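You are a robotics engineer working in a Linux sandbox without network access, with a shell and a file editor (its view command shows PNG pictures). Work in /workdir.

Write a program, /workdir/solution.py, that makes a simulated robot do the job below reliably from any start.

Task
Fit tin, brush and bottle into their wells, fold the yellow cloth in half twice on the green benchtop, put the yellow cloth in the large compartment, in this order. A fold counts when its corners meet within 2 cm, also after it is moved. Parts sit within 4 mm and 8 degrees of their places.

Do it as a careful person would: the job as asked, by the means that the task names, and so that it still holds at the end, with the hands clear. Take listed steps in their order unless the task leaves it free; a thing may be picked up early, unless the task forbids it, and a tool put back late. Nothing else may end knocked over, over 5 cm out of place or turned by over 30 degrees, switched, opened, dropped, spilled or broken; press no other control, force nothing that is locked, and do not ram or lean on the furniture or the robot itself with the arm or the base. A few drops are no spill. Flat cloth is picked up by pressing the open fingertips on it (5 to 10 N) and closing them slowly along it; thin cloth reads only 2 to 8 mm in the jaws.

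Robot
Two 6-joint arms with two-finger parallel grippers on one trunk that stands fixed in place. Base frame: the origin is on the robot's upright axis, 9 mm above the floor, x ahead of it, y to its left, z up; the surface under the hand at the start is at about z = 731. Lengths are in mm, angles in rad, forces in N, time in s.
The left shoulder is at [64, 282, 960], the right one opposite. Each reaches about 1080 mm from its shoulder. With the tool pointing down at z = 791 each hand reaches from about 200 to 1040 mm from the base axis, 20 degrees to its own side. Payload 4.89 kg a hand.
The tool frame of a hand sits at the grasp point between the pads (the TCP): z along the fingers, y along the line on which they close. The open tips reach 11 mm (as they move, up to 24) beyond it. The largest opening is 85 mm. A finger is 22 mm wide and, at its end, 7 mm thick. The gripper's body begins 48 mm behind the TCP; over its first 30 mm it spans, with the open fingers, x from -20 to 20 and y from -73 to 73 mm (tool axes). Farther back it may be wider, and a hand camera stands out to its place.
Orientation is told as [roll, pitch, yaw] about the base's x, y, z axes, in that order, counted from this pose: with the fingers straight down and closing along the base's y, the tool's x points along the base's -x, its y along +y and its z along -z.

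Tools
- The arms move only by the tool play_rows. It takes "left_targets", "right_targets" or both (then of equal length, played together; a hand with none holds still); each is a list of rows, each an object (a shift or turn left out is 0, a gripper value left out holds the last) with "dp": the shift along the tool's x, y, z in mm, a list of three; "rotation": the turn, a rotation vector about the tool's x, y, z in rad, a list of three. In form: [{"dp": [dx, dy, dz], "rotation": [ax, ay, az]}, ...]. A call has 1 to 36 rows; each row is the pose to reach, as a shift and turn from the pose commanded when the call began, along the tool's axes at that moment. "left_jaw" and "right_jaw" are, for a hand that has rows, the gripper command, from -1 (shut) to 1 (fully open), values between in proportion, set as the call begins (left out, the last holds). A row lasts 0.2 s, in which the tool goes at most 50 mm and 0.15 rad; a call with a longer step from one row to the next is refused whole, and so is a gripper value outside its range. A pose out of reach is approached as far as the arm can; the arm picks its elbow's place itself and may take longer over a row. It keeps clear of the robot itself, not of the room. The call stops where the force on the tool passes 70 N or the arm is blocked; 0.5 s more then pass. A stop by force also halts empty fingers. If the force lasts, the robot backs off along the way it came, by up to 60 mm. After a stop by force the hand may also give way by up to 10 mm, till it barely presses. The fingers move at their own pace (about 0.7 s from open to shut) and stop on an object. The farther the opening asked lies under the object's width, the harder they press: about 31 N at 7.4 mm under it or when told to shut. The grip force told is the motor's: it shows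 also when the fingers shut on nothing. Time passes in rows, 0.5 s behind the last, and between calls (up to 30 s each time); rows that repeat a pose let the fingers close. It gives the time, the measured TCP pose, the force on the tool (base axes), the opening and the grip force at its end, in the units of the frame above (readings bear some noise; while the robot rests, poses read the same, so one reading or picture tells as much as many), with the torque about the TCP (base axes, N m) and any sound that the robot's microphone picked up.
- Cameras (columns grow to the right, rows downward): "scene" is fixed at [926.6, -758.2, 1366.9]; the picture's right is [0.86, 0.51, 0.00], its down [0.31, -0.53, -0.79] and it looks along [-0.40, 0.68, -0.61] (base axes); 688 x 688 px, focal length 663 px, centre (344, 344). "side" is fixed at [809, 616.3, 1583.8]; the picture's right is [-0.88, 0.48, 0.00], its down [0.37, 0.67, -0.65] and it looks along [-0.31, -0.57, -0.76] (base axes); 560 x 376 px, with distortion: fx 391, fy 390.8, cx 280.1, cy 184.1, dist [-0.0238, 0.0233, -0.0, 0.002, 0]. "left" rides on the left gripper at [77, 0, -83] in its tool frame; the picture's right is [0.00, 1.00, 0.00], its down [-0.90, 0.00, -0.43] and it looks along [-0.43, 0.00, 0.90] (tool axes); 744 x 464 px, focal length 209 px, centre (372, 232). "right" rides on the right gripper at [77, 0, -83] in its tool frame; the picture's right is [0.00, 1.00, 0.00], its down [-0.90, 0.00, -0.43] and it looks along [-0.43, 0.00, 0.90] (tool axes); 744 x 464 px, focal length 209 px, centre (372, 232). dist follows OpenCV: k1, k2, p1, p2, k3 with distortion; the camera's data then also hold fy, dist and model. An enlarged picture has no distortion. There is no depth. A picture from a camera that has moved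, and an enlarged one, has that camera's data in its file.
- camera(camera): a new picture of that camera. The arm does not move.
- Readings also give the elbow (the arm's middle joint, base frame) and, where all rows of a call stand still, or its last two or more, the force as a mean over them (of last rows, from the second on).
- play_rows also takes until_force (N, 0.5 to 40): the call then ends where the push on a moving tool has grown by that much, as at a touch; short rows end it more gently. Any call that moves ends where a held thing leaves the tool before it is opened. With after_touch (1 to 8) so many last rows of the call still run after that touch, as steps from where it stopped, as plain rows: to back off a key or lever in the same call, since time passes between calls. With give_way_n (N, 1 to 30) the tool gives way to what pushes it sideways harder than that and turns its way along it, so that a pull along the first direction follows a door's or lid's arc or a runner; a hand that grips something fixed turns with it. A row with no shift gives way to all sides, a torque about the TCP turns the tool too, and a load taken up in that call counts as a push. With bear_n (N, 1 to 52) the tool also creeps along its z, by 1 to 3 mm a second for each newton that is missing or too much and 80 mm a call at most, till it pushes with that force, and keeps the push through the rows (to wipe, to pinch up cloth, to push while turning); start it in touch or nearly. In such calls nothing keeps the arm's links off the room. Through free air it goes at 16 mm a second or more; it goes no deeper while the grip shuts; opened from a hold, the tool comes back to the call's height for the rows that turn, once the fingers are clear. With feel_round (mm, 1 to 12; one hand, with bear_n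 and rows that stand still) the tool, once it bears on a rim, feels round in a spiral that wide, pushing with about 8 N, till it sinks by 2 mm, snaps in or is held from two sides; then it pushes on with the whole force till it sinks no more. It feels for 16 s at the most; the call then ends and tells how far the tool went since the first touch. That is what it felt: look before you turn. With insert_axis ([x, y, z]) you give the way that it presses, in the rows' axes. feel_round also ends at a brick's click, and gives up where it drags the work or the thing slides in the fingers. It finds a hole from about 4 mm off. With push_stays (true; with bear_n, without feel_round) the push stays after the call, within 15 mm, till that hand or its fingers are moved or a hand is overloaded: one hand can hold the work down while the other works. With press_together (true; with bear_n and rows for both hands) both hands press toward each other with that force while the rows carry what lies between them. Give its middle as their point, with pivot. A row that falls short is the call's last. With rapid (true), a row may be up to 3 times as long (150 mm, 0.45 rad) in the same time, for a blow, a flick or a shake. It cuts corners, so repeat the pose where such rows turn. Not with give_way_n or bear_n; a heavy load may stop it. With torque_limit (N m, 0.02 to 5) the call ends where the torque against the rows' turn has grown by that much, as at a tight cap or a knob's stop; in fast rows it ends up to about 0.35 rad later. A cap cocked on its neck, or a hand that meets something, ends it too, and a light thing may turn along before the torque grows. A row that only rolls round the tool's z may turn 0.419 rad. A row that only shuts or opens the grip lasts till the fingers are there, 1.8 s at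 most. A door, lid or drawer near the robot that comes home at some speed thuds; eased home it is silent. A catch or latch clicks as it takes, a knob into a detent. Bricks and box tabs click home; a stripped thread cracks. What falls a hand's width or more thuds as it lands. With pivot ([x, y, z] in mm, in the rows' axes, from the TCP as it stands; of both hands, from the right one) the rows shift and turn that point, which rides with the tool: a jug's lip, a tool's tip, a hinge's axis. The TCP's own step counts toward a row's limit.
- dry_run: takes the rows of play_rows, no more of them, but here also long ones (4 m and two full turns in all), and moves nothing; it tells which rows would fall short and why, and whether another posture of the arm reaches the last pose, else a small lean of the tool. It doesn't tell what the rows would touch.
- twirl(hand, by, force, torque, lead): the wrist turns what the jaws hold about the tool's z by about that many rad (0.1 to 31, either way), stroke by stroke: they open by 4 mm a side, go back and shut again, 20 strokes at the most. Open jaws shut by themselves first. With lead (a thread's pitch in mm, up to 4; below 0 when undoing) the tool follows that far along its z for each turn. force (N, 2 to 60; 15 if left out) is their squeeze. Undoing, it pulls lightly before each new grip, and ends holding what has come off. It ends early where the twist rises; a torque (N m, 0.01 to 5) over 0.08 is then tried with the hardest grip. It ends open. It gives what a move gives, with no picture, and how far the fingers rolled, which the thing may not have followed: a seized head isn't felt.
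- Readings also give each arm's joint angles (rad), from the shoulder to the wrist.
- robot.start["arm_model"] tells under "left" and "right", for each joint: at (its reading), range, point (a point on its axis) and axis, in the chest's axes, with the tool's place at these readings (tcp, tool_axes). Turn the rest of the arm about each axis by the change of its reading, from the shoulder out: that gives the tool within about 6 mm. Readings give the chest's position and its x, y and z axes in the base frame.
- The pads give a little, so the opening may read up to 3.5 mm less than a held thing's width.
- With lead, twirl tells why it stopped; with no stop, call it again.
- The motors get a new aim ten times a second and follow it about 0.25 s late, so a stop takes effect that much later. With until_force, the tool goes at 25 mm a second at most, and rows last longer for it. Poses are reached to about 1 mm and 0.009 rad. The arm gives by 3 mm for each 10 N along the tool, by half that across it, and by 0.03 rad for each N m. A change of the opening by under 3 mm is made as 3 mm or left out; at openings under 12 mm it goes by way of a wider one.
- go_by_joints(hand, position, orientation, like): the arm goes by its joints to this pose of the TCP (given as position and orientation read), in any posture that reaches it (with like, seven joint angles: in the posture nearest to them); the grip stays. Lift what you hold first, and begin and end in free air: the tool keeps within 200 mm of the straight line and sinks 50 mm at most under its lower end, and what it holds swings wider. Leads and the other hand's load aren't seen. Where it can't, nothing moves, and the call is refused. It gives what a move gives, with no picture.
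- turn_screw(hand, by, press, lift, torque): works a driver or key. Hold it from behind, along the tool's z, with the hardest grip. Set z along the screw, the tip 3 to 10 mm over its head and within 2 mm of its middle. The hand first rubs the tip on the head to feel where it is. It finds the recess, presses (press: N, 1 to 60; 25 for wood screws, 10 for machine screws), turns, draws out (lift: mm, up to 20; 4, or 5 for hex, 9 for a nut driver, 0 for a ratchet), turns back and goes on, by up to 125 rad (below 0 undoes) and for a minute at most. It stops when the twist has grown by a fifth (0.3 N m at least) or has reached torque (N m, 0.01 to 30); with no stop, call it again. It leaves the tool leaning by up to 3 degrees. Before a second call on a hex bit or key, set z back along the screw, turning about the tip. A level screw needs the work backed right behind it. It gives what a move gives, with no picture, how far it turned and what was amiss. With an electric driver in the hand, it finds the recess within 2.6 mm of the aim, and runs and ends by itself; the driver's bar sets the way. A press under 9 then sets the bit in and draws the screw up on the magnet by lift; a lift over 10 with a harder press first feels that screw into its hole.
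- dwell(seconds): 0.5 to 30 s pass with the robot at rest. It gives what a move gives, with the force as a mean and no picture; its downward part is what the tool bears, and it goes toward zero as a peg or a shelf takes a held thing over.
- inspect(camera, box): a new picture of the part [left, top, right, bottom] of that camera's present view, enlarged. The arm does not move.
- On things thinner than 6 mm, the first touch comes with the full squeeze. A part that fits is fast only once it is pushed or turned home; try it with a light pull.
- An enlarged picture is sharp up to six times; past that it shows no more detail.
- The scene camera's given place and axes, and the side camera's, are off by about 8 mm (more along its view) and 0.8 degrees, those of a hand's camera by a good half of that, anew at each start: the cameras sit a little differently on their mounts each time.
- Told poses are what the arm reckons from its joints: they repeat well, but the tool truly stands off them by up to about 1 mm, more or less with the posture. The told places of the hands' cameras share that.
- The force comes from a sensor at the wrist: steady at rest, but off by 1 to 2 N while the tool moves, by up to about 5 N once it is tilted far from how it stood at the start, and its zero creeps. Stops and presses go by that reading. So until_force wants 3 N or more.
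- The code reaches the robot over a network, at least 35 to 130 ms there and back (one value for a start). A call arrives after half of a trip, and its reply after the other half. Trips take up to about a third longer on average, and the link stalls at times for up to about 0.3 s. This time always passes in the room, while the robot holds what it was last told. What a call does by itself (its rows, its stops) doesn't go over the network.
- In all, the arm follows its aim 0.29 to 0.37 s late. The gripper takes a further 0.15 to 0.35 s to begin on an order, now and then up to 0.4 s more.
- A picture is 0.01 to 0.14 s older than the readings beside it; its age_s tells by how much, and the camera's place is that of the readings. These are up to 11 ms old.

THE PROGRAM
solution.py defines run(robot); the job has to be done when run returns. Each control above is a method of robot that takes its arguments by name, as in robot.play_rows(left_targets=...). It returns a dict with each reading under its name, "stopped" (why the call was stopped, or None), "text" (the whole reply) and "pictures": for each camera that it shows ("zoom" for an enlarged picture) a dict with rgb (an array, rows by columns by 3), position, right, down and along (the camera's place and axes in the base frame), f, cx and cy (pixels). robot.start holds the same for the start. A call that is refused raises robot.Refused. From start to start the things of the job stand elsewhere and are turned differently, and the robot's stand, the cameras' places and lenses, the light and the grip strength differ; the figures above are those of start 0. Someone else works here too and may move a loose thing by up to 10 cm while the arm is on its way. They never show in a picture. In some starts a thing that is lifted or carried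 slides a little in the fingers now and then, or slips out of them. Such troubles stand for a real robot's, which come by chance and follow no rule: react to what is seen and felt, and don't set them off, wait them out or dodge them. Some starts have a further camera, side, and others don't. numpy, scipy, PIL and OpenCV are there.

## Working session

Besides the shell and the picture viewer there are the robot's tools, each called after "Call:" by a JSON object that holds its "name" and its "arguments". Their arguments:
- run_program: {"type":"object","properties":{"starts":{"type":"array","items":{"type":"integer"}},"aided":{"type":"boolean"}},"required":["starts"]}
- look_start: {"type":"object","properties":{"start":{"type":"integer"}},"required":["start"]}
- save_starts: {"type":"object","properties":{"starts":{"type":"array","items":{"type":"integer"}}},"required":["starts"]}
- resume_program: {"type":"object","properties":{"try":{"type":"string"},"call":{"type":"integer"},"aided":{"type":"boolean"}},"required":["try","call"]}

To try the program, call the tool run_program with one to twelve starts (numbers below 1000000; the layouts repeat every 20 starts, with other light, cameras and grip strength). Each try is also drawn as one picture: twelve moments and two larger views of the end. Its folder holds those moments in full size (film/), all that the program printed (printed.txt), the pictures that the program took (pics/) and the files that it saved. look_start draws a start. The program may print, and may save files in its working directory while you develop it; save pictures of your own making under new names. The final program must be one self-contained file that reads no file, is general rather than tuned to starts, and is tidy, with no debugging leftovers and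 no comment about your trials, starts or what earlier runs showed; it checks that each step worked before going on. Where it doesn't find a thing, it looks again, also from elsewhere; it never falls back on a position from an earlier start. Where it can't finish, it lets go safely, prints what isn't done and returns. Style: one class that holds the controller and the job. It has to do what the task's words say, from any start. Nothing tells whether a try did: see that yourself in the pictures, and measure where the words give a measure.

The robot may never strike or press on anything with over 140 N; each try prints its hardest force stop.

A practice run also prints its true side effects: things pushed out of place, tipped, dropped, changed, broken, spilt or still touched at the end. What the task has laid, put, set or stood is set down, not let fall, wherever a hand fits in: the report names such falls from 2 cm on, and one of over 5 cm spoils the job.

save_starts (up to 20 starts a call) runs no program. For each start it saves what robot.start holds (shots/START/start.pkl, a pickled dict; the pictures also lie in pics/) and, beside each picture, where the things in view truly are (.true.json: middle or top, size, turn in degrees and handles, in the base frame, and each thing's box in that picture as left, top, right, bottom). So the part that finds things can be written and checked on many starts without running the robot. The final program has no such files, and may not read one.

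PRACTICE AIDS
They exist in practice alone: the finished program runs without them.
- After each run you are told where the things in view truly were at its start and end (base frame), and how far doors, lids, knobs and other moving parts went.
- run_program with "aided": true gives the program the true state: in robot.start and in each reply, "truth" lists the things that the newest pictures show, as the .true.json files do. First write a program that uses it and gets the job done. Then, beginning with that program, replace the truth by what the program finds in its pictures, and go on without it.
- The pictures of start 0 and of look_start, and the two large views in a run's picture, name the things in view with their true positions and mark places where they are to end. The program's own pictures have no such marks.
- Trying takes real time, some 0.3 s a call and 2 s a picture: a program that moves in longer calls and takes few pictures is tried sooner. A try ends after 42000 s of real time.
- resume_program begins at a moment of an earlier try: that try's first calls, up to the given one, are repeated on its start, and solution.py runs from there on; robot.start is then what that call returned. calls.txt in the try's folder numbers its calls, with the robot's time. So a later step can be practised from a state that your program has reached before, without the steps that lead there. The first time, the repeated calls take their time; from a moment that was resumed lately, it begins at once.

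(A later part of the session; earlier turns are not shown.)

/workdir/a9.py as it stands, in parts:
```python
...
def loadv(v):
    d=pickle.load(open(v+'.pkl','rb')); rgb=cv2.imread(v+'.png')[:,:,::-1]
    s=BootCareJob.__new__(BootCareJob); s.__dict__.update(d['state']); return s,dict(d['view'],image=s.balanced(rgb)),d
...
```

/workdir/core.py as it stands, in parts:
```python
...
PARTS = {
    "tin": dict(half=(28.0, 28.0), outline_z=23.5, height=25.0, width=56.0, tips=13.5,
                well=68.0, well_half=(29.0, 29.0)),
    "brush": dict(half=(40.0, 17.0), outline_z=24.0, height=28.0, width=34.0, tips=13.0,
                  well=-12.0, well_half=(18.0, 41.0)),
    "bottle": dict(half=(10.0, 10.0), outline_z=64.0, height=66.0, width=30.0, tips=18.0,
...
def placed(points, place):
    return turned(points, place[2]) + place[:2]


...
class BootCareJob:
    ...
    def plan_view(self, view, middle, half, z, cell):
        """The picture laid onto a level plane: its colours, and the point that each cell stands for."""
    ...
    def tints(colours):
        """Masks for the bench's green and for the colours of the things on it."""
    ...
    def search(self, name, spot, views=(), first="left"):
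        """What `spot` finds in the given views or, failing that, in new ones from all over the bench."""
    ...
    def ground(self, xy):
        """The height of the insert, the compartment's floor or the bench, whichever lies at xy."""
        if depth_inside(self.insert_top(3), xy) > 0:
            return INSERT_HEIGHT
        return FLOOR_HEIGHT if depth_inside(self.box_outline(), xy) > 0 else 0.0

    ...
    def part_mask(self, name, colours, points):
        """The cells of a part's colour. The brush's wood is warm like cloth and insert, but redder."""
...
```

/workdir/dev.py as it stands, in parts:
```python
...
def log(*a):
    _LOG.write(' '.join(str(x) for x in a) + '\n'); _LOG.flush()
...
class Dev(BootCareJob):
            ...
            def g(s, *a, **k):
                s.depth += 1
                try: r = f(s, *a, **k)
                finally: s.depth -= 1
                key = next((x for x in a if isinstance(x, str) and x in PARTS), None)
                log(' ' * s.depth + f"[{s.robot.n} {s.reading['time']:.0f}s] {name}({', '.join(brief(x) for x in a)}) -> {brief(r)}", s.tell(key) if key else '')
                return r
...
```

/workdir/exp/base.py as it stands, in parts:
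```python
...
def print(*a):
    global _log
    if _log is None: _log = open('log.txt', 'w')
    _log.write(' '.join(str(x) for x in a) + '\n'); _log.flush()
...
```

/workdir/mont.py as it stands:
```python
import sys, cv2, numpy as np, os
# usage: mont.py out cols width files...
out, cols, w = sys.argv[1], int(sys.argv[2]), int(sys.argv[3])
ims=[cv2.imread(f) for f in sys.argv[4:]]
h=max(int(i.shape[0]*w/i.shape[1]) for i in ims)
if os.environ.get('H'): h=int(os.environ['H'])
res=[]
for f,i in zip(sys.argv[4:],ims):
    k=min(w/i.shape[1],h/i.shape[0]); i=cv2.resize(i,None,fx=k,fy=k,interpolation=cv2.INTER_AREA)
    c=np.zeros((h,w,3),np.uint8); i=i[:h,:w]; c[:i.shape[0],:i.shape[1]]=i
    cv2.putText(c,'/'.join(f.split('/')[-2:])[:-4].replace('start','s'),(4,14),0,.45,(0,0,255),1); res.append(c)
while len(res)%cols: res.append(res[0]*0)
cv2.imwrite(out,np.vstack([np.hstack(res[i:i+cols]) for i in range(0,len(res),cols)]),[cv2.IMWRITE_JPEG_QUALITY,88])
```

```bash
cd /workdir && cat > lg.sh <<'E'
#!/bin/bash
# compact parts log
sed -e 's/{half[^}]*well_half:([^)]*)}/P/; s/{outline_z[^}]*}/F/; s/<view \([0-9]*\)>/v\1/g; s/  */ /g; s/centre: //' /workdir/runs/$1/log.txt | grep -v '\] box \|search(the box\|^MARK' | cut -c1-170
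E
chmod +x lg.sh; ./lg.sh 056_start1 | head -40; echo; ./lg.sh 056_start0 | tail -32
```

```text
[28 66s] search(the cloth, fn, (v28)) -> <(382, 2)> 
places {'tin': array([582., 324., 0.]), 'brush': array([584. , -10. , 0.35]), 'bottle': array([558., 186., 0.])} z err 0.2
[34 83s] locate(tin) -> left {[582, 324, 751], yaw: -137, tilt: 0}
 fit dz -1.8 share 1.00
[35 83s] fit_part(tin, v35, [582. 324. 0.], 0.00) -> [582. 324.18 -0.2 ] {[582, 324, 751], yaw: -137, tilt: 0}
[42 93s] take(left, tin, v35, [582. 324.18 0.07], P) -> False {[582, 324, 751], yaw: -137, tilt: 0}
[48 108s] locate(tin) -> left {[582, 324, 751], yaw: -137, tilt: 0}
 fit dz -2.5 share 1.00
[49 108s] fit_part(tin, v49, [582. 324. 0.], 0.00) -> [582.14 324.08 0.31] {[582, 324, 751], yaw: -137, tilt: 0}
[54 116s] take(left, tin, v49, [582.14 324.08 0.07], P) -> False {[582, 324, 751], yaw: -137, tilt: 0}
[60 131s] locate(tin) -> left {[582, 324, 751], yaw: -137, tilt: 0}
 fit dz -2.5 share 1.00
[61 131s] fit_part(tin, v61, [582. 324. 0.], 0.00) -> [582.44 324.1 -0.3 ] {[582, 324, 751], yaw: -137, tilt: 0}
[68 141s] take(left, tin, v61, [582.44 324.1 0.07], P) -> False {[582, 324, 751], yaw: -137, tilt: 0}
[74 157s] locate(tin) -> left {[582, 324, 751], yaw: -137, tilt: 0}
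 fit dz -2.5 share 1.00
[75 157s] fit_part(tin, v75, [582. 324. 0.], 0.00) -> [582.25 323.98 0.3 ] {[582, 324, 751], yaw: -137, tilt: 0}
[82 167s] take(left, tin, v75, [582.25 323.98 0.07], P) -> False {[582, 324, 751], yaw: -137, tilt: 0}
[88 183s] locate(tin) -> left {[582, 324, 751], yaw: -137, tilt: 0}
 fit dz -1.7 share 1.00
[89 183s] fit_part(tin, v89, [582. 324. 0.], 0.00) -> [582.34 323.91 -0.2 ] {[582, 324, 751], yaw: -137, tilt: 0}
[96 193s] take(left, tin, v89, [582.34 323.91 0.07], P) -> False {[582, 324, 751], yaw: -137, tilt: 0}
[102 208s] locate(tin) -> left {[582, 324, 751], yaw: -137, tilt: 0}
 fit dz -2.4 share 1.00
[103 208s] fit_part(tin, v103, [582. 324. 0.], 0.00) -> [582.27 323.96 0.29] {[582, 324, 751], yaw: -137, tilt: 0}
[110 218s] take(left, tin, v103, [582.27 323.96 0.07], P) -> False {[582, 324, 751], yaw: -137, tilt: 0}
[116 233s] locate(tin) -> left {[582, 324, 751], yaw: -137, tilt: 0}
 fit dz -3.3 share 1.00
[117 233s] fit_part(tin, v117, [582. 324. 0.], 0.00) -> [582.03 324.06 -0.37] {[582, 324, 751], yaw: -137, tilt: 0}
[124 243s] take(left, tin, v117, [582.03 324.06 0.07], P) -> False {[582, 324, 751], yaw: -137, tilt: 0}
[130 258s] locate(tin) -> left {[582, 324, 751], yaw: -137, tilt: 0}
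 fit dz -3.1 share 1.00
[131 258s] fit_part(tin, v131, [582. 324. 0.], 0.00) -> [582.19 324.13 -0.38] {[582, 324, 751], yaw: -137, tilt: 0}
[136 266s] take(left, tin, v131, [582.19 324.13 0.07], P) -> False {[582, 324, 751], yaw: -137, tilt: 0}
[142 281s] locate(tin) -> left {[582, 324, 751], yaw: -137, tilt: 0}
 fit dz -3.5 share 1.00
[143 281s] fit_part(tin, v143, [582. 324. 0.], 0.00) -> [582.25 324.14 -0.37] {[582, 324, 751], yaw: -137, tilt: 0}
[149 290s] take(left, tin, v143, [582.25 324.14 0.07], P) -> False {[582, 324, 751], yaw: -137, tilt: 0}
[155 305s] locate(tin) -> left {[582, 324, 751], yaw: -137, tilt: 0}
 fit dz -1.3 share 1.00

[87 219s] set_aside(left, brush, 766.80) -> None {[634, 50, 745], yaw: 29, tilt: 1}
[94 234s] locate(brush) -> right {[634, 50, 745], yaw: 29, tilt: 0}
 fit dz -1.7 share 1.00
[95 234s] fit_part(brush, v95, [635.9 49.7 0.52], 0.00) -> [634.84 50.03 0.5 ] {[634, 50, 745], yaw: 29, tilt: 0}
[100 242s] take(right, brush, v95, [634.84 50.03 0.5 ], P) -> True {[634, 50, 745], yaw: 28, tilt: 0}
[103 264s] carry(right, brush, [ 794.97 -353.01 767.2 -1.51 0. 0. ]) -> True {[795, -353, 806], yaw: -86, tilt: 0}
MISDROP brush
 fit dz 0.3 share 0.75
 [110 278s] fit_part(brush, v110, [ 788.17 -353.7 1.64], 18.00) -> [ 788.3 -353.11 1.61] {[790, -353, 767], yaw: -88, tilt: 25}
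[110 278s] sits_in_well(brush) -> True {[790, -353, 767], yaw: -88, tilt: 25}
[114 287s] locate(bottle) -> right {[572, 162, 764], yaw: -27, tilt: 0}
 fit dz -2.5 share 1.00
[115 287s] fit_part(bottle, v115, [574. 162. 0.], 0.00) -> [573.04 162.41 -0.16] {[572, 162, 764], yaw: -27, tilt: 0}
[122 298s] take(right, bottle, v115, [573.04 162.41 0.68], P) -> True {[572, 162, 764], yaw: -27, tilt: 0}
 [127 335s] carry(right, bottle, [ 792.36 -422.33 773. -1.51 0. 0. ]) -> True {[792, -422, 827], yaw: -152, tilt: 0}
[131 342s] lower_into_well(bottle, 773.00) -> None {[792, -422, 782], yaw: -152, tilt: 0}
 fit dz -3.0 share 1.00
 [137 354s] fit_part(bottle, v137, [ 792.67 -422.59 1.64], 18.00) -> [ 792.81 -422.5 1.79] {[792, -422, 782], yaw: -151, tilt: 0}
[137 354s] sits_in_well(bottle) -> True {[792, -422, 782], yaw: -151, tilt: 0}
 fit dz -1.7 share 1.00
 [139 356s] fit_part(tin, v139, [ 782.99 -273.9 1.64], 18.00) -> [ 782.94 -275.43 1.89] {[782, -275, 761], yaw: -86, tilt: 0}
[139 356s] sits_in_well(tin) -> True {[782, -275, 761], yaw: -86, tilt: 0}
 fit dz 0.2 share 0.77
 [141 358s] fit_part(brush, v141, [ 788.19 -353.73 1.64], 18.00) -> [ 788.26 -353.11 1.61] {[790, -353, 767], yaw: -88, tilt: 25}
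[141 358s] sits_in_well(brush) -> True {[790, -353, 767], yaw: -88, tilt: 25}
 fit dz -2.9 share 1.00
 [143 360s] fit_part(bottle, v143, [ 792.67 -422.59 1.64], 18.00) -> [ 792.63 -422.36 1.5 ] {[792, -422, 782], yaw: -151, tilt: 0}
[143 360s] sits_in_well(bottle) -> True {[792, -422, 782], yaw: -151, tilt: 0}
VERDICT tin [-1. -1.1] foot 18 tilt 0
VERDICT brush [1.8 0.7] foot 17 tilt 25
VERDICT bottle [-0.7 0.6] foot 18 tilt 0
END 363.1 real 331.97479343414307 cpu 7.036799404
```

```bash
cd /workdir && sed -n 35,44p runs/056_start1/calls.txt | cut -c1-260; ls runs/056_start1 | head -40; cat a9.py | head -20
```

```text
35 84.0 s inspect
36 85.6 s play_rows
37 86.8 s play_rows
38 88.0 s play_rows
39 89.1 s play_rows
40 89.2 s camera
41 91.5 s play_rows
42 93.0 s play_rows
43 96.2 s play_rows
44 100.6 s play_rows
calls.txt
film
film.png
log.txt
mark_survey.pk
pics
printed.txt
solution.py
v002.pkl
v002.png
v003.pkl
v003.png
v009.pkl
v009.png
v011.pkl
v011.png
v013.pkl
v013.png
v015.pkl
v015.png
v017.pkl
v017.png
v020.pkl
v020.png
v022.pkl
v022.png
v024.pkl
v024.png
v026.pkl
v026.png
v028.pkl
v028.png
v031.pkl
v031.png
v034.pkl
v034.png
v035.pkl
v035.png
v040.pkl
v040.png
import sys,pickle,cv2,numpy as np
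from core import *
import core
np.set_printoptions(precision=2,suppress=True,linewidth=200)
def loadv(v):
    d=pickle.load(open(v+'.pkl','rb')); rgb=cv2.imread(v+'.png')[:,:,::-1]
    s=BootCareJob.__new__(BootCareJob); s.__dict__.update(d['state']); return s,dict(d['view'],image=s.balanced(rgb)),d
if __name__=='__main__':
  for st in range(12):
    L=[loadv(f'runs/053_start{st}/v{n:03d}') for n in (11,13,15,17)]; s=L[0][0]; it=iter(L)
    s.arm_bearing=lambda *a:0; s.travel=lambda *a,**k:0; s.vantage=lambda *a,**k:0; s.look_at_insert=lambda h:next(it)[1]; s.search=lambda *a:s.box; s.look=lambda h:0
    old=np.median; rec=[]
    def med(x,axis=None):
        r=old(x,axis=axis); rec.append(r); return r
    core.np.median=med; ok=s.calibrate('right'); core.np.median=old
    t=L[0][2]['truth']; print(st,ok,rec[-1],'bench err %.1f'%(s.bench_z-t['green benchtop']['top'][2]),s.mount['right'][:3],s.mount['right'][3:]*1000,[ (round(f[1]-s.bench_z,1),round(f[3],2)) for f in (s.fit_insert(s.calibrated(l[1]),s.box) for l in L)].__repr__().replace('np.float64',''))
```

```bash
cd /workdir && cat > c1.py <<'E'
import sys,re,glob,os
from a9 import *
# hover checks: was/now overlap for all takes in given runs
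tiles=[]
for run in sys.argv[1:]:
    L=open(f'runs/{run}/log.txt').read().split('\n'); vs=sorted(int(os.path.basename(f)[1:4]) for f in glob.glob(f'runs/{run}/v*.png'))
    out=[]
    for l in L:
        m=re.search(r'take\((\w+), (\w+), <view (\d+)>, \[([^\]]*)\].*-> (\w+)',l)
        if not m: continue
        n=int(m[3]); g=np.array(m[4].split(),float); name=m[2]; h=[v for v in vs if v>n][0]
        s,a,_=loadv(f'runs/{run}/v{n:03d}'); _,b,_=loadv(f'runs/{run}/v{h:03d}')
        z=s.bench_z+s.ground(g)+PARTS[name]['outline_z']
        pv=[s.plan_view(x,g[:2],45,z,1.0) for x in (a,b)]
        was,now=(s.part_mask(name,*p) for p in pv)
        t=[s.tints(p[0]) for p in pv]
        out.append('%s%d:%.2f a %.2f/%.2f b %.2f/%.2f'%(name[:2],n,(was&now).sum()/max(was.sum(),1),*[np.median(x['redness'][was]) for x in t],*[-np.median(x['yellowness'][was]) for x in t]))
    print(run,*out,sep='\n  ')
E
python3 c1.py 056_start1 056_start2 056_start19 056_start8; H=260 python3 mont.py view/m.jpg 2 500 runs/056_start1/v035.png runs/056_start1/v040.png
```

```text
056_start1
  ti35:0.52 a 0.79/0.85 b -0.10/-0.37
  ti49:0.49 a 0.76/0.86 b -0.09/-0.38
  ti61:0.49 a 0.78/0.87 b -0.10/-0.39
  ti75:0.50 a 0.79/0.86 b -0.10/-0.38
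  ti89:0.51 a 0.79/0.87 b -0.10/-0.39
  ti103:0.47 a 0.79/0.87 b -0.10/-0.39
  ti117:0.50 a 0.79/0.86 b -0.10/-0.38
  ti131:0.50 a 0.78/0.87 b -0.10/-0.39
  ti143:0.52 a 0.79/0.86 b -0.10/-0.38
  ti156:0.55 a 0.78/0.86 b -0.10/-0.38
056_start2
  ti37:0.94 a 0.69/0.85 b 0.02/-0.07
  ti59:0.83 a 0.92/0.67 b -0.04/0.01
  ti71:0.82 a 0.93/0.66 b -0.04/0.01
  ti82:0.82 a 0.93/0.67 b -0.04/0.01
  ti95:0.82 a 0.94/0.67 b -0.04/0.01
  ti108:0.82 a 0.94/0.67 b -0.04/0.01
  ti121:0.82 a 0.95/0.67 b -0.04/0.01
  ti132:0.82 a 0.95/0.67 b -0.04/0.01
  ti143:0.82 a 0.95/0.68 b -0.05/0.01
  ti156:0.82 a 0.95/0.68 b -0.05/0.01
056_start19
  ti56:0.96 a 0.68/0.97 b 0.02/-0.13
  br82:0.99 a 0.41/0.49 b -0.19/-0.34
  br104:0.92 a 0.44/0.49 b -0.23/-0.31
  br118:1.00 a 0.41/0.47 b -0.22/-0.34
  br135:1.00 a 0.43/0.50 b -0.23/-0.37
  bo158:0.98 a -0.20/-0.23 b 0.46/0.54
056_start8
  ti34:0.00 a 0.76/-0.01 b 0.11/0.00
  ti47:0.96 a 0.80/0.95 b 0.09/-0.05
  ti71:0.93 a 0.90/0.85 b 0.11/-0.01
  ti85:0.93 a 0.95/0.91 b 0.08/-0.05
  br108:1.00 a 0.38/0.38 b -0.10/-0.15
  br128:0.82 a 0.42/0.38 b -0.12/-0.13
  br141:0.86 a 0.43/0.38 b -0.13/-0.14
  br152:0.86 a 0.43/0.38 b -0.13/-0.13
  br165:0.84 a 0.43/0.38 b -0.13/-0.14
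  br178:0.85 a 0.43/0.38 b -0.13/-0.13
  br189:0.84 a 0.43/0.38 b -0.13/-0.13
  br202:0.87 a 0.43/0.38 b -0.13/-0.14
  br215:0.84 a 0.42/0.38 b -0.12/-0.14
  br228:0.84 a 0.42/0.38 b -0.12/-0.13
```

View /workdir/view/m.jpg

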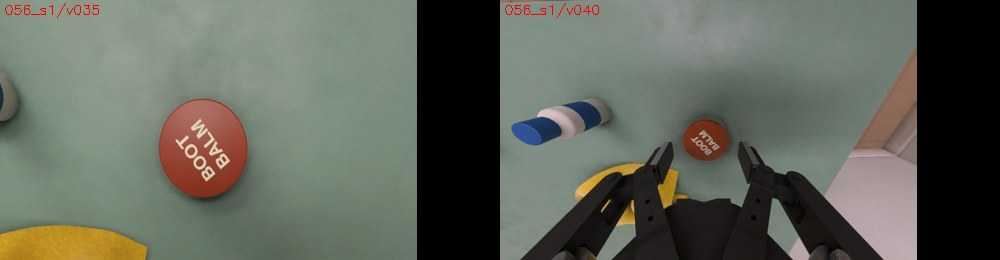

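```bash
cd /workdir && for s in 19 15 3; do echo == $s; ./lg.sh 056_start$s | grep -v 'fit dz\|fit_part\|sits_in_well(.*True\|search(the cloth\|^places' ; done; echo; ./lg.sh 056_start2 | sed -n 9,22p
```

```text
== 19
 [52 125s] search(the tin, fn) -> [388. 344. 0.] 
[55 135s] locate(tin) -> right {[386, 344, 747], yaw: -136, tilt: 0}
[63 146s] take(right, tin, v56, [385.72 343.07 1.01], P) -> True {[386, 344, 747], yaw: -136, tilt: 0}
 [68 181s] carry(right, tin, [ 700.75 -211.36 766.3 -1.42 0. 0. ]) -> True {[702, -212, 791], yaw: 85, tilt: 0}
[71 186s] lower_into_well(tin, 766.30) -> None {[702, -212, 765], yaw: 85, tilt: 0}
[81 206s] locate(brush) -> right {[438, 3, 748], yaw: -159, tilt: 0}
[89 216s] take(right, brush, v82, [436.76 1.99 0.37], P) -> True {[438, 3, 748], yaw: -159, tilt: 0}
 [92 238s] carry(right, brush, [ 712.31 -290.38 769.5 -1.42 0. 0. ]) -> True {[712, -292, 804], yaw: 98, tilt: 1}
[95 259s] lower_into_well(brush, 769.50) -> None {[713, -296, 766], yaw: 98, tilt: 0}
[101 272s] sits_in_well(brush) -> False {[712, -296, 766], yaw: 98, tilt: 0}
[103 274s] locate(brush) -> right {[712, -296, 766], yaw: 98, tilt: 0}
[109 283s] take(right, brush, v104, [ 711.8 -295.7 -1.4], P) -> True {[713, -296, 766], yaw: 100, tilt: 0}
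 [110 296s] carry(right, brush, [610. -75. 771.1 0.35 0. 0. ]) -> True {[611, -75, 764], yaw: -160, tilt: 1}
[111 298s] set_aside(right, brush, 771.10) -> None {[611, -74, 748], yaw: -160, tilt: 0}
[117 307s] locate(brush) -> right {[611, -74, 748], yaw: -160, tilt: 0}
[125 318s] take(right, brush, v118, [610.19 -75.09 0.35], P) -> True {[611, -74, 748], yaw: -160, tilt: 0}
 STOP 126 stopped in row 15 (right hand): the held thing left the tool; the commanded pose is now the measured one
 [126 327s] carry(right, brush, [ 713.67 -292.85 769.4 -1.42 0. 0. ]) -> False {[780, -115, 748], yaw: 153, tilt: 0}
[126 327s] lower_into_well(brush, 769.40) -> None {[780, -115, 748], yaw: 153, tilt: 0}
[134 339s] locate(brush) -> right {[780, -115, 748], yaw: 153, tilt: 0}
[140 347s] take(right, brush, v135, [ 779.19 -115.53 -0.47], P) -> True {[780, -115, 748], yaw: 153, tilt: 0}
 [143 364s] carry(right, brush, [ 713.49 -292.83 769.7 -1.42 0. 0. ]) -> True {[714, -293, 809], yaw: 98, tilt: 0}
[147 371s] lower_into_well(brush, 769.70) -> None {[715, -293, 766], yaw: 98, tilt: 0}
[157 392s] locate(bottle) -> right {[555, 133, 767], yaw: 29, tilt: 0}
[165 404s] take(right, bottle, v158, [554.4 132.41 0.81], P) -> True {[555, 133, 767], yaw: 29, tilt: 0}
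 [170 441s] carry(right, bottle, [ 723.2 -361.05 775. -1.42 0. 0. ]) -> True {[724, -362, 831], yaw: -99, tilt: 0}
[174 448s] lower_into_well(bottle, 775.00) -> None {[724, -362, 785], yaw: -98, tilt: 0}
VERDICT tin [0.4 1.7] foot 18 tilt 0
VERDICT brush [ 1.8 -0.1] foot 18 tilt 0
VERDICT bottle [ 0.7 -0.9] foot 18 tilt 0
END 470.0 real 447.6027989387512 cpu 9.504573482
== 15
[33 77s] locate(tin) -> right {[543, 222, 746], yaw: -6, tilt: 0}
[41 87s] take(right, tin, v34, [542.67 222.31 0.76], P) -> True {[543, 222, 746], yaw: -6, tilt: 0}
 STOP 44 stopped in row 23 (right hand): the held thing left the tool; the commanded pose is now the measured one
 [44 114s] carry(right, tin, [ 631.9 -438.41 765.6 -1.73 0. 0. ]) -> False {[611, -273, 746], yaw: -108, tilt: 0}
[44 114s] lower_into_well(tin, 765.60) -> None {[611, -273, 746], yaw: -108, tilt: 0}
[52 126s] locate(tin) -> right {[611, -273, 746], yaw: -108, tilt: 0}
[60 136s] take(right, tin, v53, [ 610.37 -272.7 0.02], P) -> True {[611, -273, 746], yaw: -108, tilt: 0}
 [63 147s] carry(right, tin, [ 631.55 -438.35 766.1 -1.73 0. 0. ]) -> True {[632, -439, 792], yaw: 151, tilt: 0}
[67 154s] lower_into_well(tin, 766.10) -> None {[632, -439, 764], yaw: 151, tilt: 0}
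[77 173s] locate(brush) -> right {[505, -102, 747], yaw: -145, tilt: 0}
[85 183s] take(right, brush, v78, [ 503.95 -102.01 0.62], P) -> True {[504, -102, 747], yaw: -144, tilt: 0}
 [88 205s] carry(right, brush, [ 618.86 -517.28 768.7 -1.73 0. 0. ]) -> True {[620, -519, 808], yaw: 81, tilt: 1}
[92 212s] lower_into_well(brush, 768.70) -> None {[619, -518, 765], yaw: 81, tilt: 0}
[102 232s] locate(bottle) -> right {[557, 51, 766], yaw: -3, tilt: 0}
[109 242s] take(right, bottle, v103, [556.55 51.61 0.56], P) -> True {[557, 52, 766], yaw: -3, tilt: 0}
 [111 259s] carry(right, bottle, [ 607.73 -585.48 774. -1.73 0. 0. ]) -> False {[517, -266, 766], yaw: -60, tilt: 0}
[112 260s] lower_into_well(bottle, 774.00) -> None {[517, -266, 766], yaw: -60, tilt: 0}
[118 269s] locate(bottle) -> right {[517, -266, 766], yaw: -60, tilt: 0}
[126 281s] take(right, bottle, v119, [ 516.99 -265.34 0.04], P) -> True {[517, -266, 766], yaw: -60, tilt: 0}
 [131 305s] carry(right, bottle, [ 608.07 -585.39 774.4 -1.73 0. 0. ]) -> True {[608, -585, 830], yaw: -161, tilt: 0}
[134 327s] lower_into_well(bottle, 774.40) -> None {[606, -590, 784], yaw: -161, tilt: 0}
VERDICT tin [-0.9 -2. ] foot 18 tilt 0
VERDICT brush [-0.3 -1.7] foot 18 tilt 0
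VERDICT bottle [-1. -1.2] foot 18 tilt 0
END 347.9 real 333.54447317123413 cpu 7.389432525
== 3
[33 76s] locate(tin) -> right {[546, 24, 762], yaw: 173, tilt: 0}
[39 83s] take(right, tin, v34, [545.43 23.94 0.54], P) -> False {[546, 24, 762], yaw: 173, tilt: 0}
[43 90s] locate(tin) -> right {[546, 24, 762], yaw: 173, tilt: 0}
[51 100s] take(right, tin, v44, [545.51 23.92 0.54], P) -> False {[546, 24, 762], yaw: 173, tilt: 0}
[55 106s] locate(tin) -> right {[546, 24, 762], yaw: 173, tilt: 0}
[63 117s] take(right, tin, v56, [545.44 24.09 0.54], P) -> True {[546, 24, 762], yaw: 173, tilt: 0}
 [66 136s] carry(right, tin, [ 656.62 -275.41 782.4 -1.47 0. 0. ]) -> True {[657, -275, 808], yaw: 57, tilt: 0}
[70 142s] lower_into_well(tin, 782.40) -> None {[656, -275, 780], yaw: 56, tilt: 0}
[82 166s] locate(brush) -> right {[417, 266, 764], yaw: 143, tilt: 0}
[90 181s] take(right, brush, v83, [416.73 266.41 -0.64], P) -> True {[417, 266, 764], yaw: 143, tilt: 0}
 STOP 91 stopped in row 14 (right hand): the held thing left the tool; the commanded pose is now the measured one
 [91 196s] carry(right, brush, [ 664.64 -354.6 786. -1.47 0. 0. ]) -> False {[475, -48, 764], yaw: 123, tilt: 0}
[91 196s] lower_into_well(brush, 786.00) -> None {[475, -48, 764], yaw: 123, tilt: 0}
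[99 209s] locate(brush) -> right {[475, -48, 764], yaw: 123, tilt: 0}
[105 217s] take(right, brush, v100, [474.8 -48.14 -0.99], P) -> True {[475, -48, 764], yaw: 123, tilt: 0}
 [108 244s] carry(right, brush, [ 665.02 -354.92 785.1 -1.47 0. 0. ]) -> True {[666, -355, 825], yaw: 96, tilt: 0}
[112 251s] lower_into_well(brush, 785.10) -> None {[666, -355, 782], yaw: 96, tilt: 0}
[122 272s] locate(bottle) -> right {[392, 361, 783], yaw: -53, tilt: 0}
[130 284s] take(right, bottle, v123, [391.34 361.44 1.01], P) -> True {[391, 362, 783], yaw: -54, tilt: 0}
 [135 328s] carry(right, bottle, [ 671.77 -423.56 791.2 -1.47 0. 0. ]) -> True {[672, -424, 846], yaw: 165, tilt: 1}
[139 335s] lower_into_well(bottle, 791.20) -> None {[673, -424, 801], yaw: 165, tilt: 0}
VERDICT tin [0.6 0.4] foot 18 tilt 0
VERDICT brush [ 1.3 -0.1] foot 18 tilt 0
VERDICT bottle [ 0.2 -0.4] foot 18 tilt 0
END 356.3 real 326.6909909248352 cpu 9.084429043

MISDROP tin
[58 152s] locate(tin) -> right {[595, -511, 771], yaw: 119, tilt: 43}
 fit dz -10.4 share 0.47
[59 152s] fit_part(tin, v59, [ 590.6 -510.9 0. ], 4.00) -> None {[595, -511, 771], yaw: 119, tilt: 43}
[66 162s] take(right, tin, v59, [ 590.6 -510.9 -0.42], P) -> False {[596, -512, 771], yaw: 118, tilt: 43}
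[70 167s] locate(tin) -> right {[596, -512, 771], yaw: 118, tilt: 43}
 fit dz -8.9 share 0.47
[71 167s] fit_part(tin, v71, [ 590.6 -510.9 0. ], 4.00) -> None {[596, -512, 771], yaw: 118, tilt: 43}
[77 177s] take(right, tin, v71, [ 590.6 -510.9 -0.42], P) -> False {[596, -512, 771], yaw: 118, tilt: 44}
[81 181s] locate(tin) -> right {[596, -512, 771], yaw: 118, tilt: 44}
 fit dz -8.8 share 0.50
[82 181s] fit_part(tin, v82, [ 592.6 -510.9 0. ], 4.00) -> None {[596, -512, 771], yaw: 118, tilt: 44}
[90 193s] take(right, tin, v82, [ 592.6 -510.9 -0.42], P) -> False {[596, -512, 771], yaw: 118, tilt: 44}
[94 197s] locate(tin) -> right {[596, -512, 771], yaw: 118, tilt: 44}
```

```bash
cd /workdir && python3 c1.py 056_start3 056_start15 056_start7 056_start0; sed -n 131,136p runs/056_start15/calls.txt;  sed -n 92,97p runs/056_start19/calls.txt; ls runs/056_start19/v0[2345]*.png | tr '\n' ' '; H=230 python3 mont.py view/m.jpg 3 400 runs/056_start19/v028.png $(ls runs/056_start19/v0[345]*.png | sed -n 2,9p)
```

```text
056_start3
  ti34:0.54 a 0.92/0.83 b -0.16/-0.34
  ti44:0.54 a 0.93/0.83 b -0.16/-0.33
  ti56:0.56 a 0.92/0.83 b -0.16/-0.34
  br83:0.99 a 0.48/0.39 b -0.38/-0.35
  br100:1.00 a 0.43/0.39 b -0.29/-0.34
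  bo123:0.95 a -0.12/-0.17 b 0.57/0.61
056_start15
  ti34:0.93 a 0.76/0.83 b 0.07/-0.07
  ti53:0.90 a 0.89/0.79 b 0.03/-0.10
  br78:0.98 a 0.37/0.33 b -0.24/-0.29
  bo103:0.97 a -0.23/-0.18 b 0.60/0.59
  bo119:0.99 a -0.28/-0.25 b 0.63/0.63
056_start7
  ti56:0.53 a 0.74/0.82 b -0.09/-0.34
  ti68:0.53 a 0.74/0.82 b -0.10/-0.34
  ti80:0.51 a 0.75/0.82 b -0.10/-0.34
  ti92:0.55 a 0.74/0.82 b -0.09/-0.33
056_start0
  ti38:0.94 a 0.71/0.80 b -0.01/-0.07
  ti55:0.97 a 0.79/0.91 b -0.04/-0.09
  br78:1.00 a 0.36/0.38 b -0.20/-0.26
  br95:1.00 a 0.35/0.41 b -0.20/-0.28
  bo115:1.00 a -0.10/-0.15 b 0.62/0.73
131 305.2 s play_rows
132 307.0 s play_rows
133 309.2 s play_rows
134 327.1 s play_rows
135 329.6 s play_rows
136 331.0 s play_rows
92 237.6 s play_rows
93 239.4 s play_rows
94 241.8 s play_rows
95 259.2 s play_rows
96 262.4 s play_rows
97 263.8 s play_rows
runs/056_start19/v020.png runs/056_start19/v022.png runs/056_start19/v024.png runs/056_start19/v026.png runs/056_start19/v028.png runs/056_start19/v031.png runs/056_start19/v034.png runs/056_start19/v037.png runs/056_start19/v040.png runs/056_start19/v043.png runs/056_start19/v046.png runs/056_start19/v049.png runs/056_start19/v052.png runs/056_start19/v055.png runs/056_start19/v056.png 
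```

View /workdir/view/m.jpg

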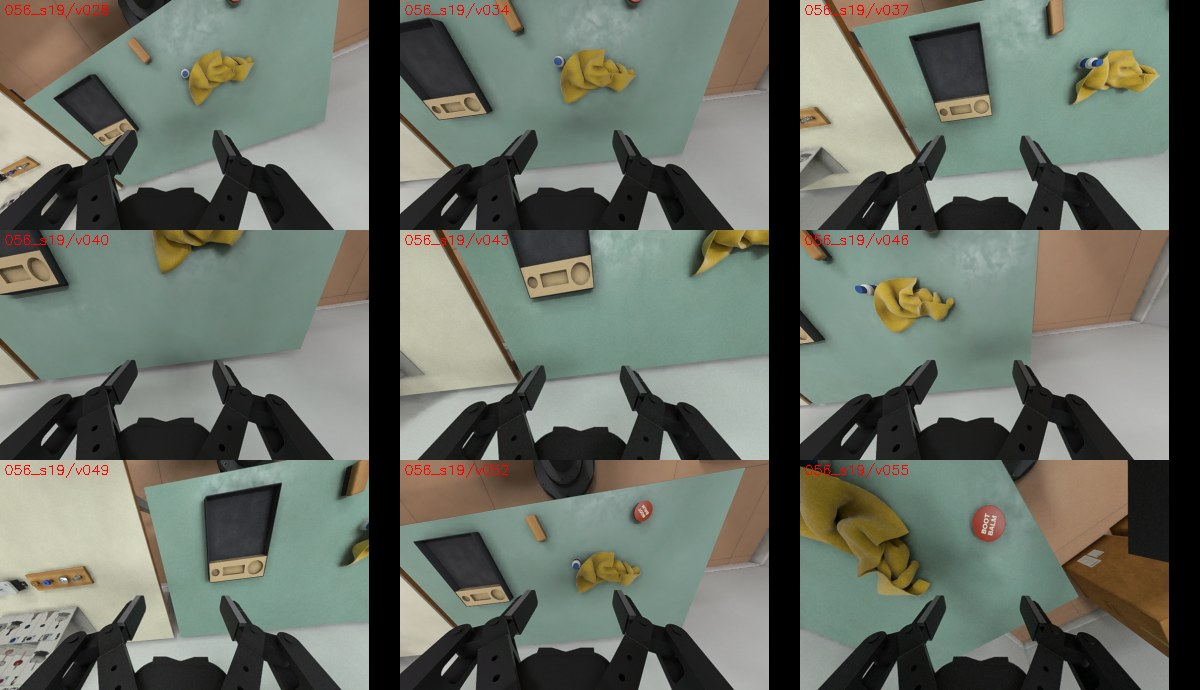

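```bash
cd /workdir && ./lg.sh 056_start7 | grep -A8 MISDROP | cut -c1-150; grep -h -A1 'fit dz' runs/05[56]_start*/log.txt | grep -v '^--' | paste - - | sed 's/fit_part(\([a-z]*\), <view [0-9]*>, \[[^]]*\], \([0-9.]*\)) ->.*tilt/\1 \2 tilt/' | awk '{print $(NF-3),$(NF-2),$NF,$4,$6}' | python3 -c "
import sys,collections
d=collections.defaultdict(list)
for l in sys.stdin:
    p=l.split()
    d[tuple(p[:3])].append(p[3:])
print(list(d.items())[:1])
" | cut -c1-300; python3 - <<'E'
import glob,re,collections
d=collections.defaultdict(list)
for f in glob.glob('/workdir/runs/05[56]_start*/log.txt'):
    L=open(f).read().split('\n')
    for a,b in zip(L,L[1:]):
        m=re.search(r'fit dz (\S+) share (\S+)',a); k=re.search(r'fit_part\((\w+),.*\], ([\d.]+)\) ->.*tilt: (\d+)',b)
        if m and k: d[k[1],k[2],int(k[3])>3].append((float(m[1]),float(m[2])))
import numpy as np
for k,v in sorted(d.items()): v=np.array(v); print(k,len(v),'dz',v[:,0].min(),np.median(v[:,0]),v[:,0].max(),'share',v[:,1].min(),v[:,1].max())
E
n=$(./lg.sh 056_start7 | grep -B1 MISDROP | head -1 | sed 's/ *\[\([0-9]*\).*/\1/'); ls runs/056_start7/v1[01]*.png | tr '\n' ' '
```

```text
MISDROP tin
VERDICT tin [-6.9 43.7] foot 44 tilt 0
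VERDICT brush [-268.4 470.7] foot -0 tilt 0
VERDICT bottle [-317.2 459.9] foot -0 tilt 0
Traceback (most recent call last):
 File "solution.py", line 1502, in run
 try: f(s)
 ~^^^
 File "solution.py", line 1607, in run
[(('tin', '0.00', '0}'), [['share', '[35'], ['share', '[52'], ['share', '[38'], ['share', '[55'], ['share', '[35'], ['share', '[49'], ['share', '[61'], ['share', '[75'], ['share', '[89'], ['share', '[103'], ['share', '[117'], ['share', '[131'], ['share', '[143'], ['share', '[156'], ['share', '[34'],
('bottle', '0.00', False) 6 dz -3.1 -2.65 -1.4 share 0.97 1.0
('bottle', '18.00', False) 10 dz -3.8 -3.1 -2.1 share 1.0 1.0
('brush', '0.00', False) 10 dz -1.8 -1.7 -1.0 share 1.0 1.0
('brush', '18.00', False) 9 dz -4.0 -2.5 -1.6 share 0.98 1.0
('brush', '18.00', True) 2 dz 0.2 0.25 0.3 share 0.75 0.77
('brush', '28.00', False) 1 dz -12.6 -12.6 -12.6 share 0.93 0.93
('brush', '4.00', True) 9 dz -13.2 -12.2 -11.9 share 0.66 0.71
('tin', '0.00', False) 28 dz -3.5 -1.7 -0.2 share 1.0 1.0
('tin', '18.00', False) 11 dz -3.0 -2.2 -0.9 share 1.0 1.0
('tin', '18.00', True) 1 dz -9.0 -9.0 -9.0 share 0.97 0.97
('tin', '28.00', True) 1 dz -9.6 -9.6 -9.6 share 0.75 0.75
('tin', '4.00', True) 9 dz -10.4 -8.8 -3.8 share 0.38 0.62
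runs/056_start7/v109.png runs/056_start7/v111.png runs/056_start7/v114.png runs/056_start7/v117.png 
```

```bash
cd /workdir && H=230 python3 mont.py view/m.jpg 3 400 runs/056_start7/v111.png runs/056_start7/v114.png runs/056_start7/v120.png runs/056_start2/v059.png runs/056_start8/v128.png $(ls runs/056_start7/film/*.png | tail -2 | head -1); ./lg.sh 056_start8 | grep -A14 'MISDROP tin' | grep -v 'fit dz' | cut -c1-150; ./lg.sh 056_start8 | grep -A4 'MISDROP brush' | cut -c1-150
```

```text
MISDROP tin
 [66 164s] fit_part(tin, v66, [ 632.74 -417.96 1.36], 18.00) -> None {[639, -420, 775], yaw: -130, tilt: 20}
[66 164s] sits_in_well(tin) -> False {[639, -420, 775], yaw: -130, tilt: 20}
[70 171s] locate(tin) -> right {[639, -420, 775], yaw: -130, tilt: 20}
[71 171s] fit_part(tin, v71, [ 637.1 -418.3 0. ], 28.00) -> None {[639, -420, 775], yaw: -130, tilt: 20}
[76 180s] take(right, tin, v71, [ 637.1 -418.3 -0.23], P) -> True {[639, -419, 775], yaw: -130, tilt: 20}
 [77 188s] carry(right, tin, [ 685. -275. 770.1 -0.24 0. 0. ]) -> True {[686, -276, 774], yaw: -130, tilt: 20}
[78 190s] set_aside(right, tin, 770.10) -> None {[687, -275, 756], yaw: -130, tilt: 18}
[84 199s] locate(tin) -> right {[681, -275, 748], yaw: -131, tilt: 0}
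[85 199s] fit_part(tin, v85, [ 681.1 -274.8 0. ], 0.00) -> [ 680.77 -275.07 -6.51] {[681, -275, 748], yaw: -131, tilt: 0}
[90 207s] take(right, tin, v85, [ 680.77 -275.07 0.02], P) -> True {[681, -275, 748], yaw: -131, tilt: 0}
 [93 218s] carry(right, tin, [ 632.81 -417.25 768.6 -1.78 0. 0. ]) -> True {[632, -418, 795], yaw: 125, tilt: 0}
MISDROP brush
[127 306s] locate(brush) -> right {[555, -483, 757], yaw: -102, tilt: 79}
 fit dz -13.2 share 0.66
[128 306s] fit_part(brush, v128, [ 554.3 -482.5 1.4], 4.00) -> None {[555, -483, 757], yaw: -102, tilt: 79}
[136 317s] take(right, brush, v128, [ 554.3 -482.5 -1.75], P) -> False {[555, -483, 757], yaw: -102, tilt: 79}
```

View /workdir/view/m.jpg

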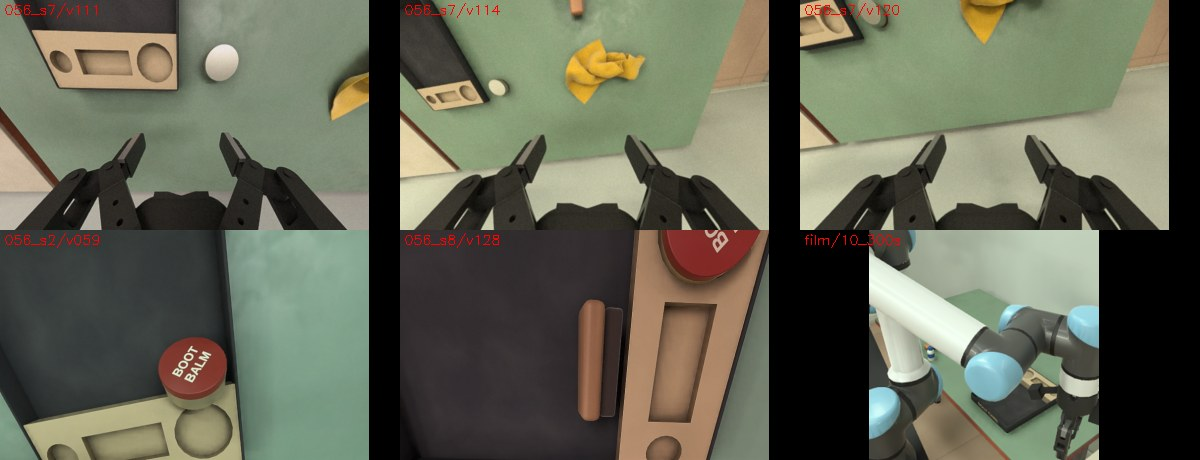

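```bash
cd /workdir && cat b6.py; cat > c2.py <<'E'
from a9 import *
for n in (109,111,114,117):
    s,v,d=loadv(f'runs/056_start7/v{n}'); p=placed((-7,170),s.box)
    c,pts=s.plan_view(v,p,60,s.bench_z+24,10.0); t=s.tints(c)
    if n in (111,114):
        print(n); print(np.int32(t['redness']*100)[2:-2,:]); print(np.int32(-t['yellowness']*100)[4:-4,:]); print(np.int32(c.max(-1)*100)[4:-4,:])
E
python3 c2.py
```

```text
from a9 import *
import glob
K=dict(tin='red balm tin',brush='boot brush',bottle='small oil bottle'); S={k:[] for k in K}
for f in sorted(glob.glob('runs/0[345][37]_start*/v00[23].png'))+sorted(glob.glob('runs/014_start*/v00[23].png')):
    s,view,d=loadv(f[:-4]); t=d['truth']; b=t['green benchtop']; s.bench_z=b['top'][2]; a=np.radians(b['yaw']+90)
    s.bench=placed(rectangle((345,610)),vec(*b['top'][:2],a)); s.box=vec(*(vec(*t['black care box']['centre'][:2])+103*heading(a)),a)
    for n,k in K.items():
        p=s.spot_part(n,view); e=None if p is None else norm(p[:2]-t[k]['centre'][:2])
        if e is None or e>25: print(f[5:-4],n,None if e is None else round(e), '' if e is None else round(norm(p[:2]-s.box[:2])), end=' | ')
        else: pass
111
[[ 4  5  5  5  4  3  3  2  2  2  3  3  2]
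 [ 4  5  4  4  4  3  3  3  2  2  2  2  2]
 [ 3  3  3  3  4  7 11 12 10  4  2  2  2]
 [ 2  2  2  3  8 13 13 13 14 12  3  2  1]
 [ 2  2  2  2 12 14 15 15 15 14  4  2  1]
 [ 4  2  2  3 11 15 15 15 15 14  4  1  1]
 [ 9  1  1  2  6 14 15 16 15  9  1  1  1]
 [14  1  1  1  1  4 10 11  6  1  1  1  0]
 [19  0  0  0  0  0  0  0  1  1  1  0  0]]
[[ 3  3  3  3  3  6 13 14 10  3  2  2  1]
 [ 3  2  2  3  2 11 11 10  9  7  2  2  1]
 [ 2  1  1  1  3  7  7  6  6  5  2  2  1]
 [ 2  2  1  1  1  5  5  5  5  4  2  1  1]
 [ 2  1  1  0  0  4  4  5  4  2  1  1  1]]
[[ 79  92  97  99  99 112 165 177 149 103 102 104 105]
 [ 73  87  93  94  96 171 180 178 175 148 100 102 104]
 [ 67  80  89  85 104 169 169 166 162 153 101 100 103]
 [ 65  76  85  78  89 152 153 151 147 137  98  99 103]
 [ 66  74  83  78  66 120 138 137 133 108  93  99 101]]
114
[[11  0 -1 -1  0  0  1  0  0  0  0  0  0]
 [12  3 -2 -2  0  0  1  1  2  3  1  0  0]
 [12  3 -2 -2 -1  4 14 15 13 10 13  2  0]
 [13 11 -2 -1  3 15 16 16 16 13  6 14  0]
 [15 10 -1  0 10 16 16 16 16 16  5 17  0]
 [16 11  0  0 10 16 17 17 16 16  5 11  0]
 [17 11  1  0  5 15 16 17 16 13  6  0  0]
 [18 11  3  0  0  6 12 13 10  3  1  0  1]
 [19 11  5  0  0  0  1  0  0  0  0  1  1]]
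[[13  4 -1 -2 -2  0  5  5  3 -2 -5 -1  0]
 [12  8  0  0  0  5  5  5  5  4 -4 -4 -1]
 [14 10  0  0  2  5  5  4  5  6 -2 -5 -1]
 [12 13  3  0  3  6  5  5  5  5 -3 -4 -1]
 [12 11  2  0  0  5  5  4  5  3 -4 -1 -1]]
[[ 30  29  58  75  82  98 143 149 125  83  70  81  93]
 [ 32  27  53  71  86 160 167 165 164 131  70  67  84]
 [ 31  26  49  68 112 165 166 165 165 156  80  60  80]
 [ 33  27  43  66 111 164 165 163 163 152  74  64  83]
 [ 36  27  37  62  84 146 161 160 158 114  64  72  86]]
```

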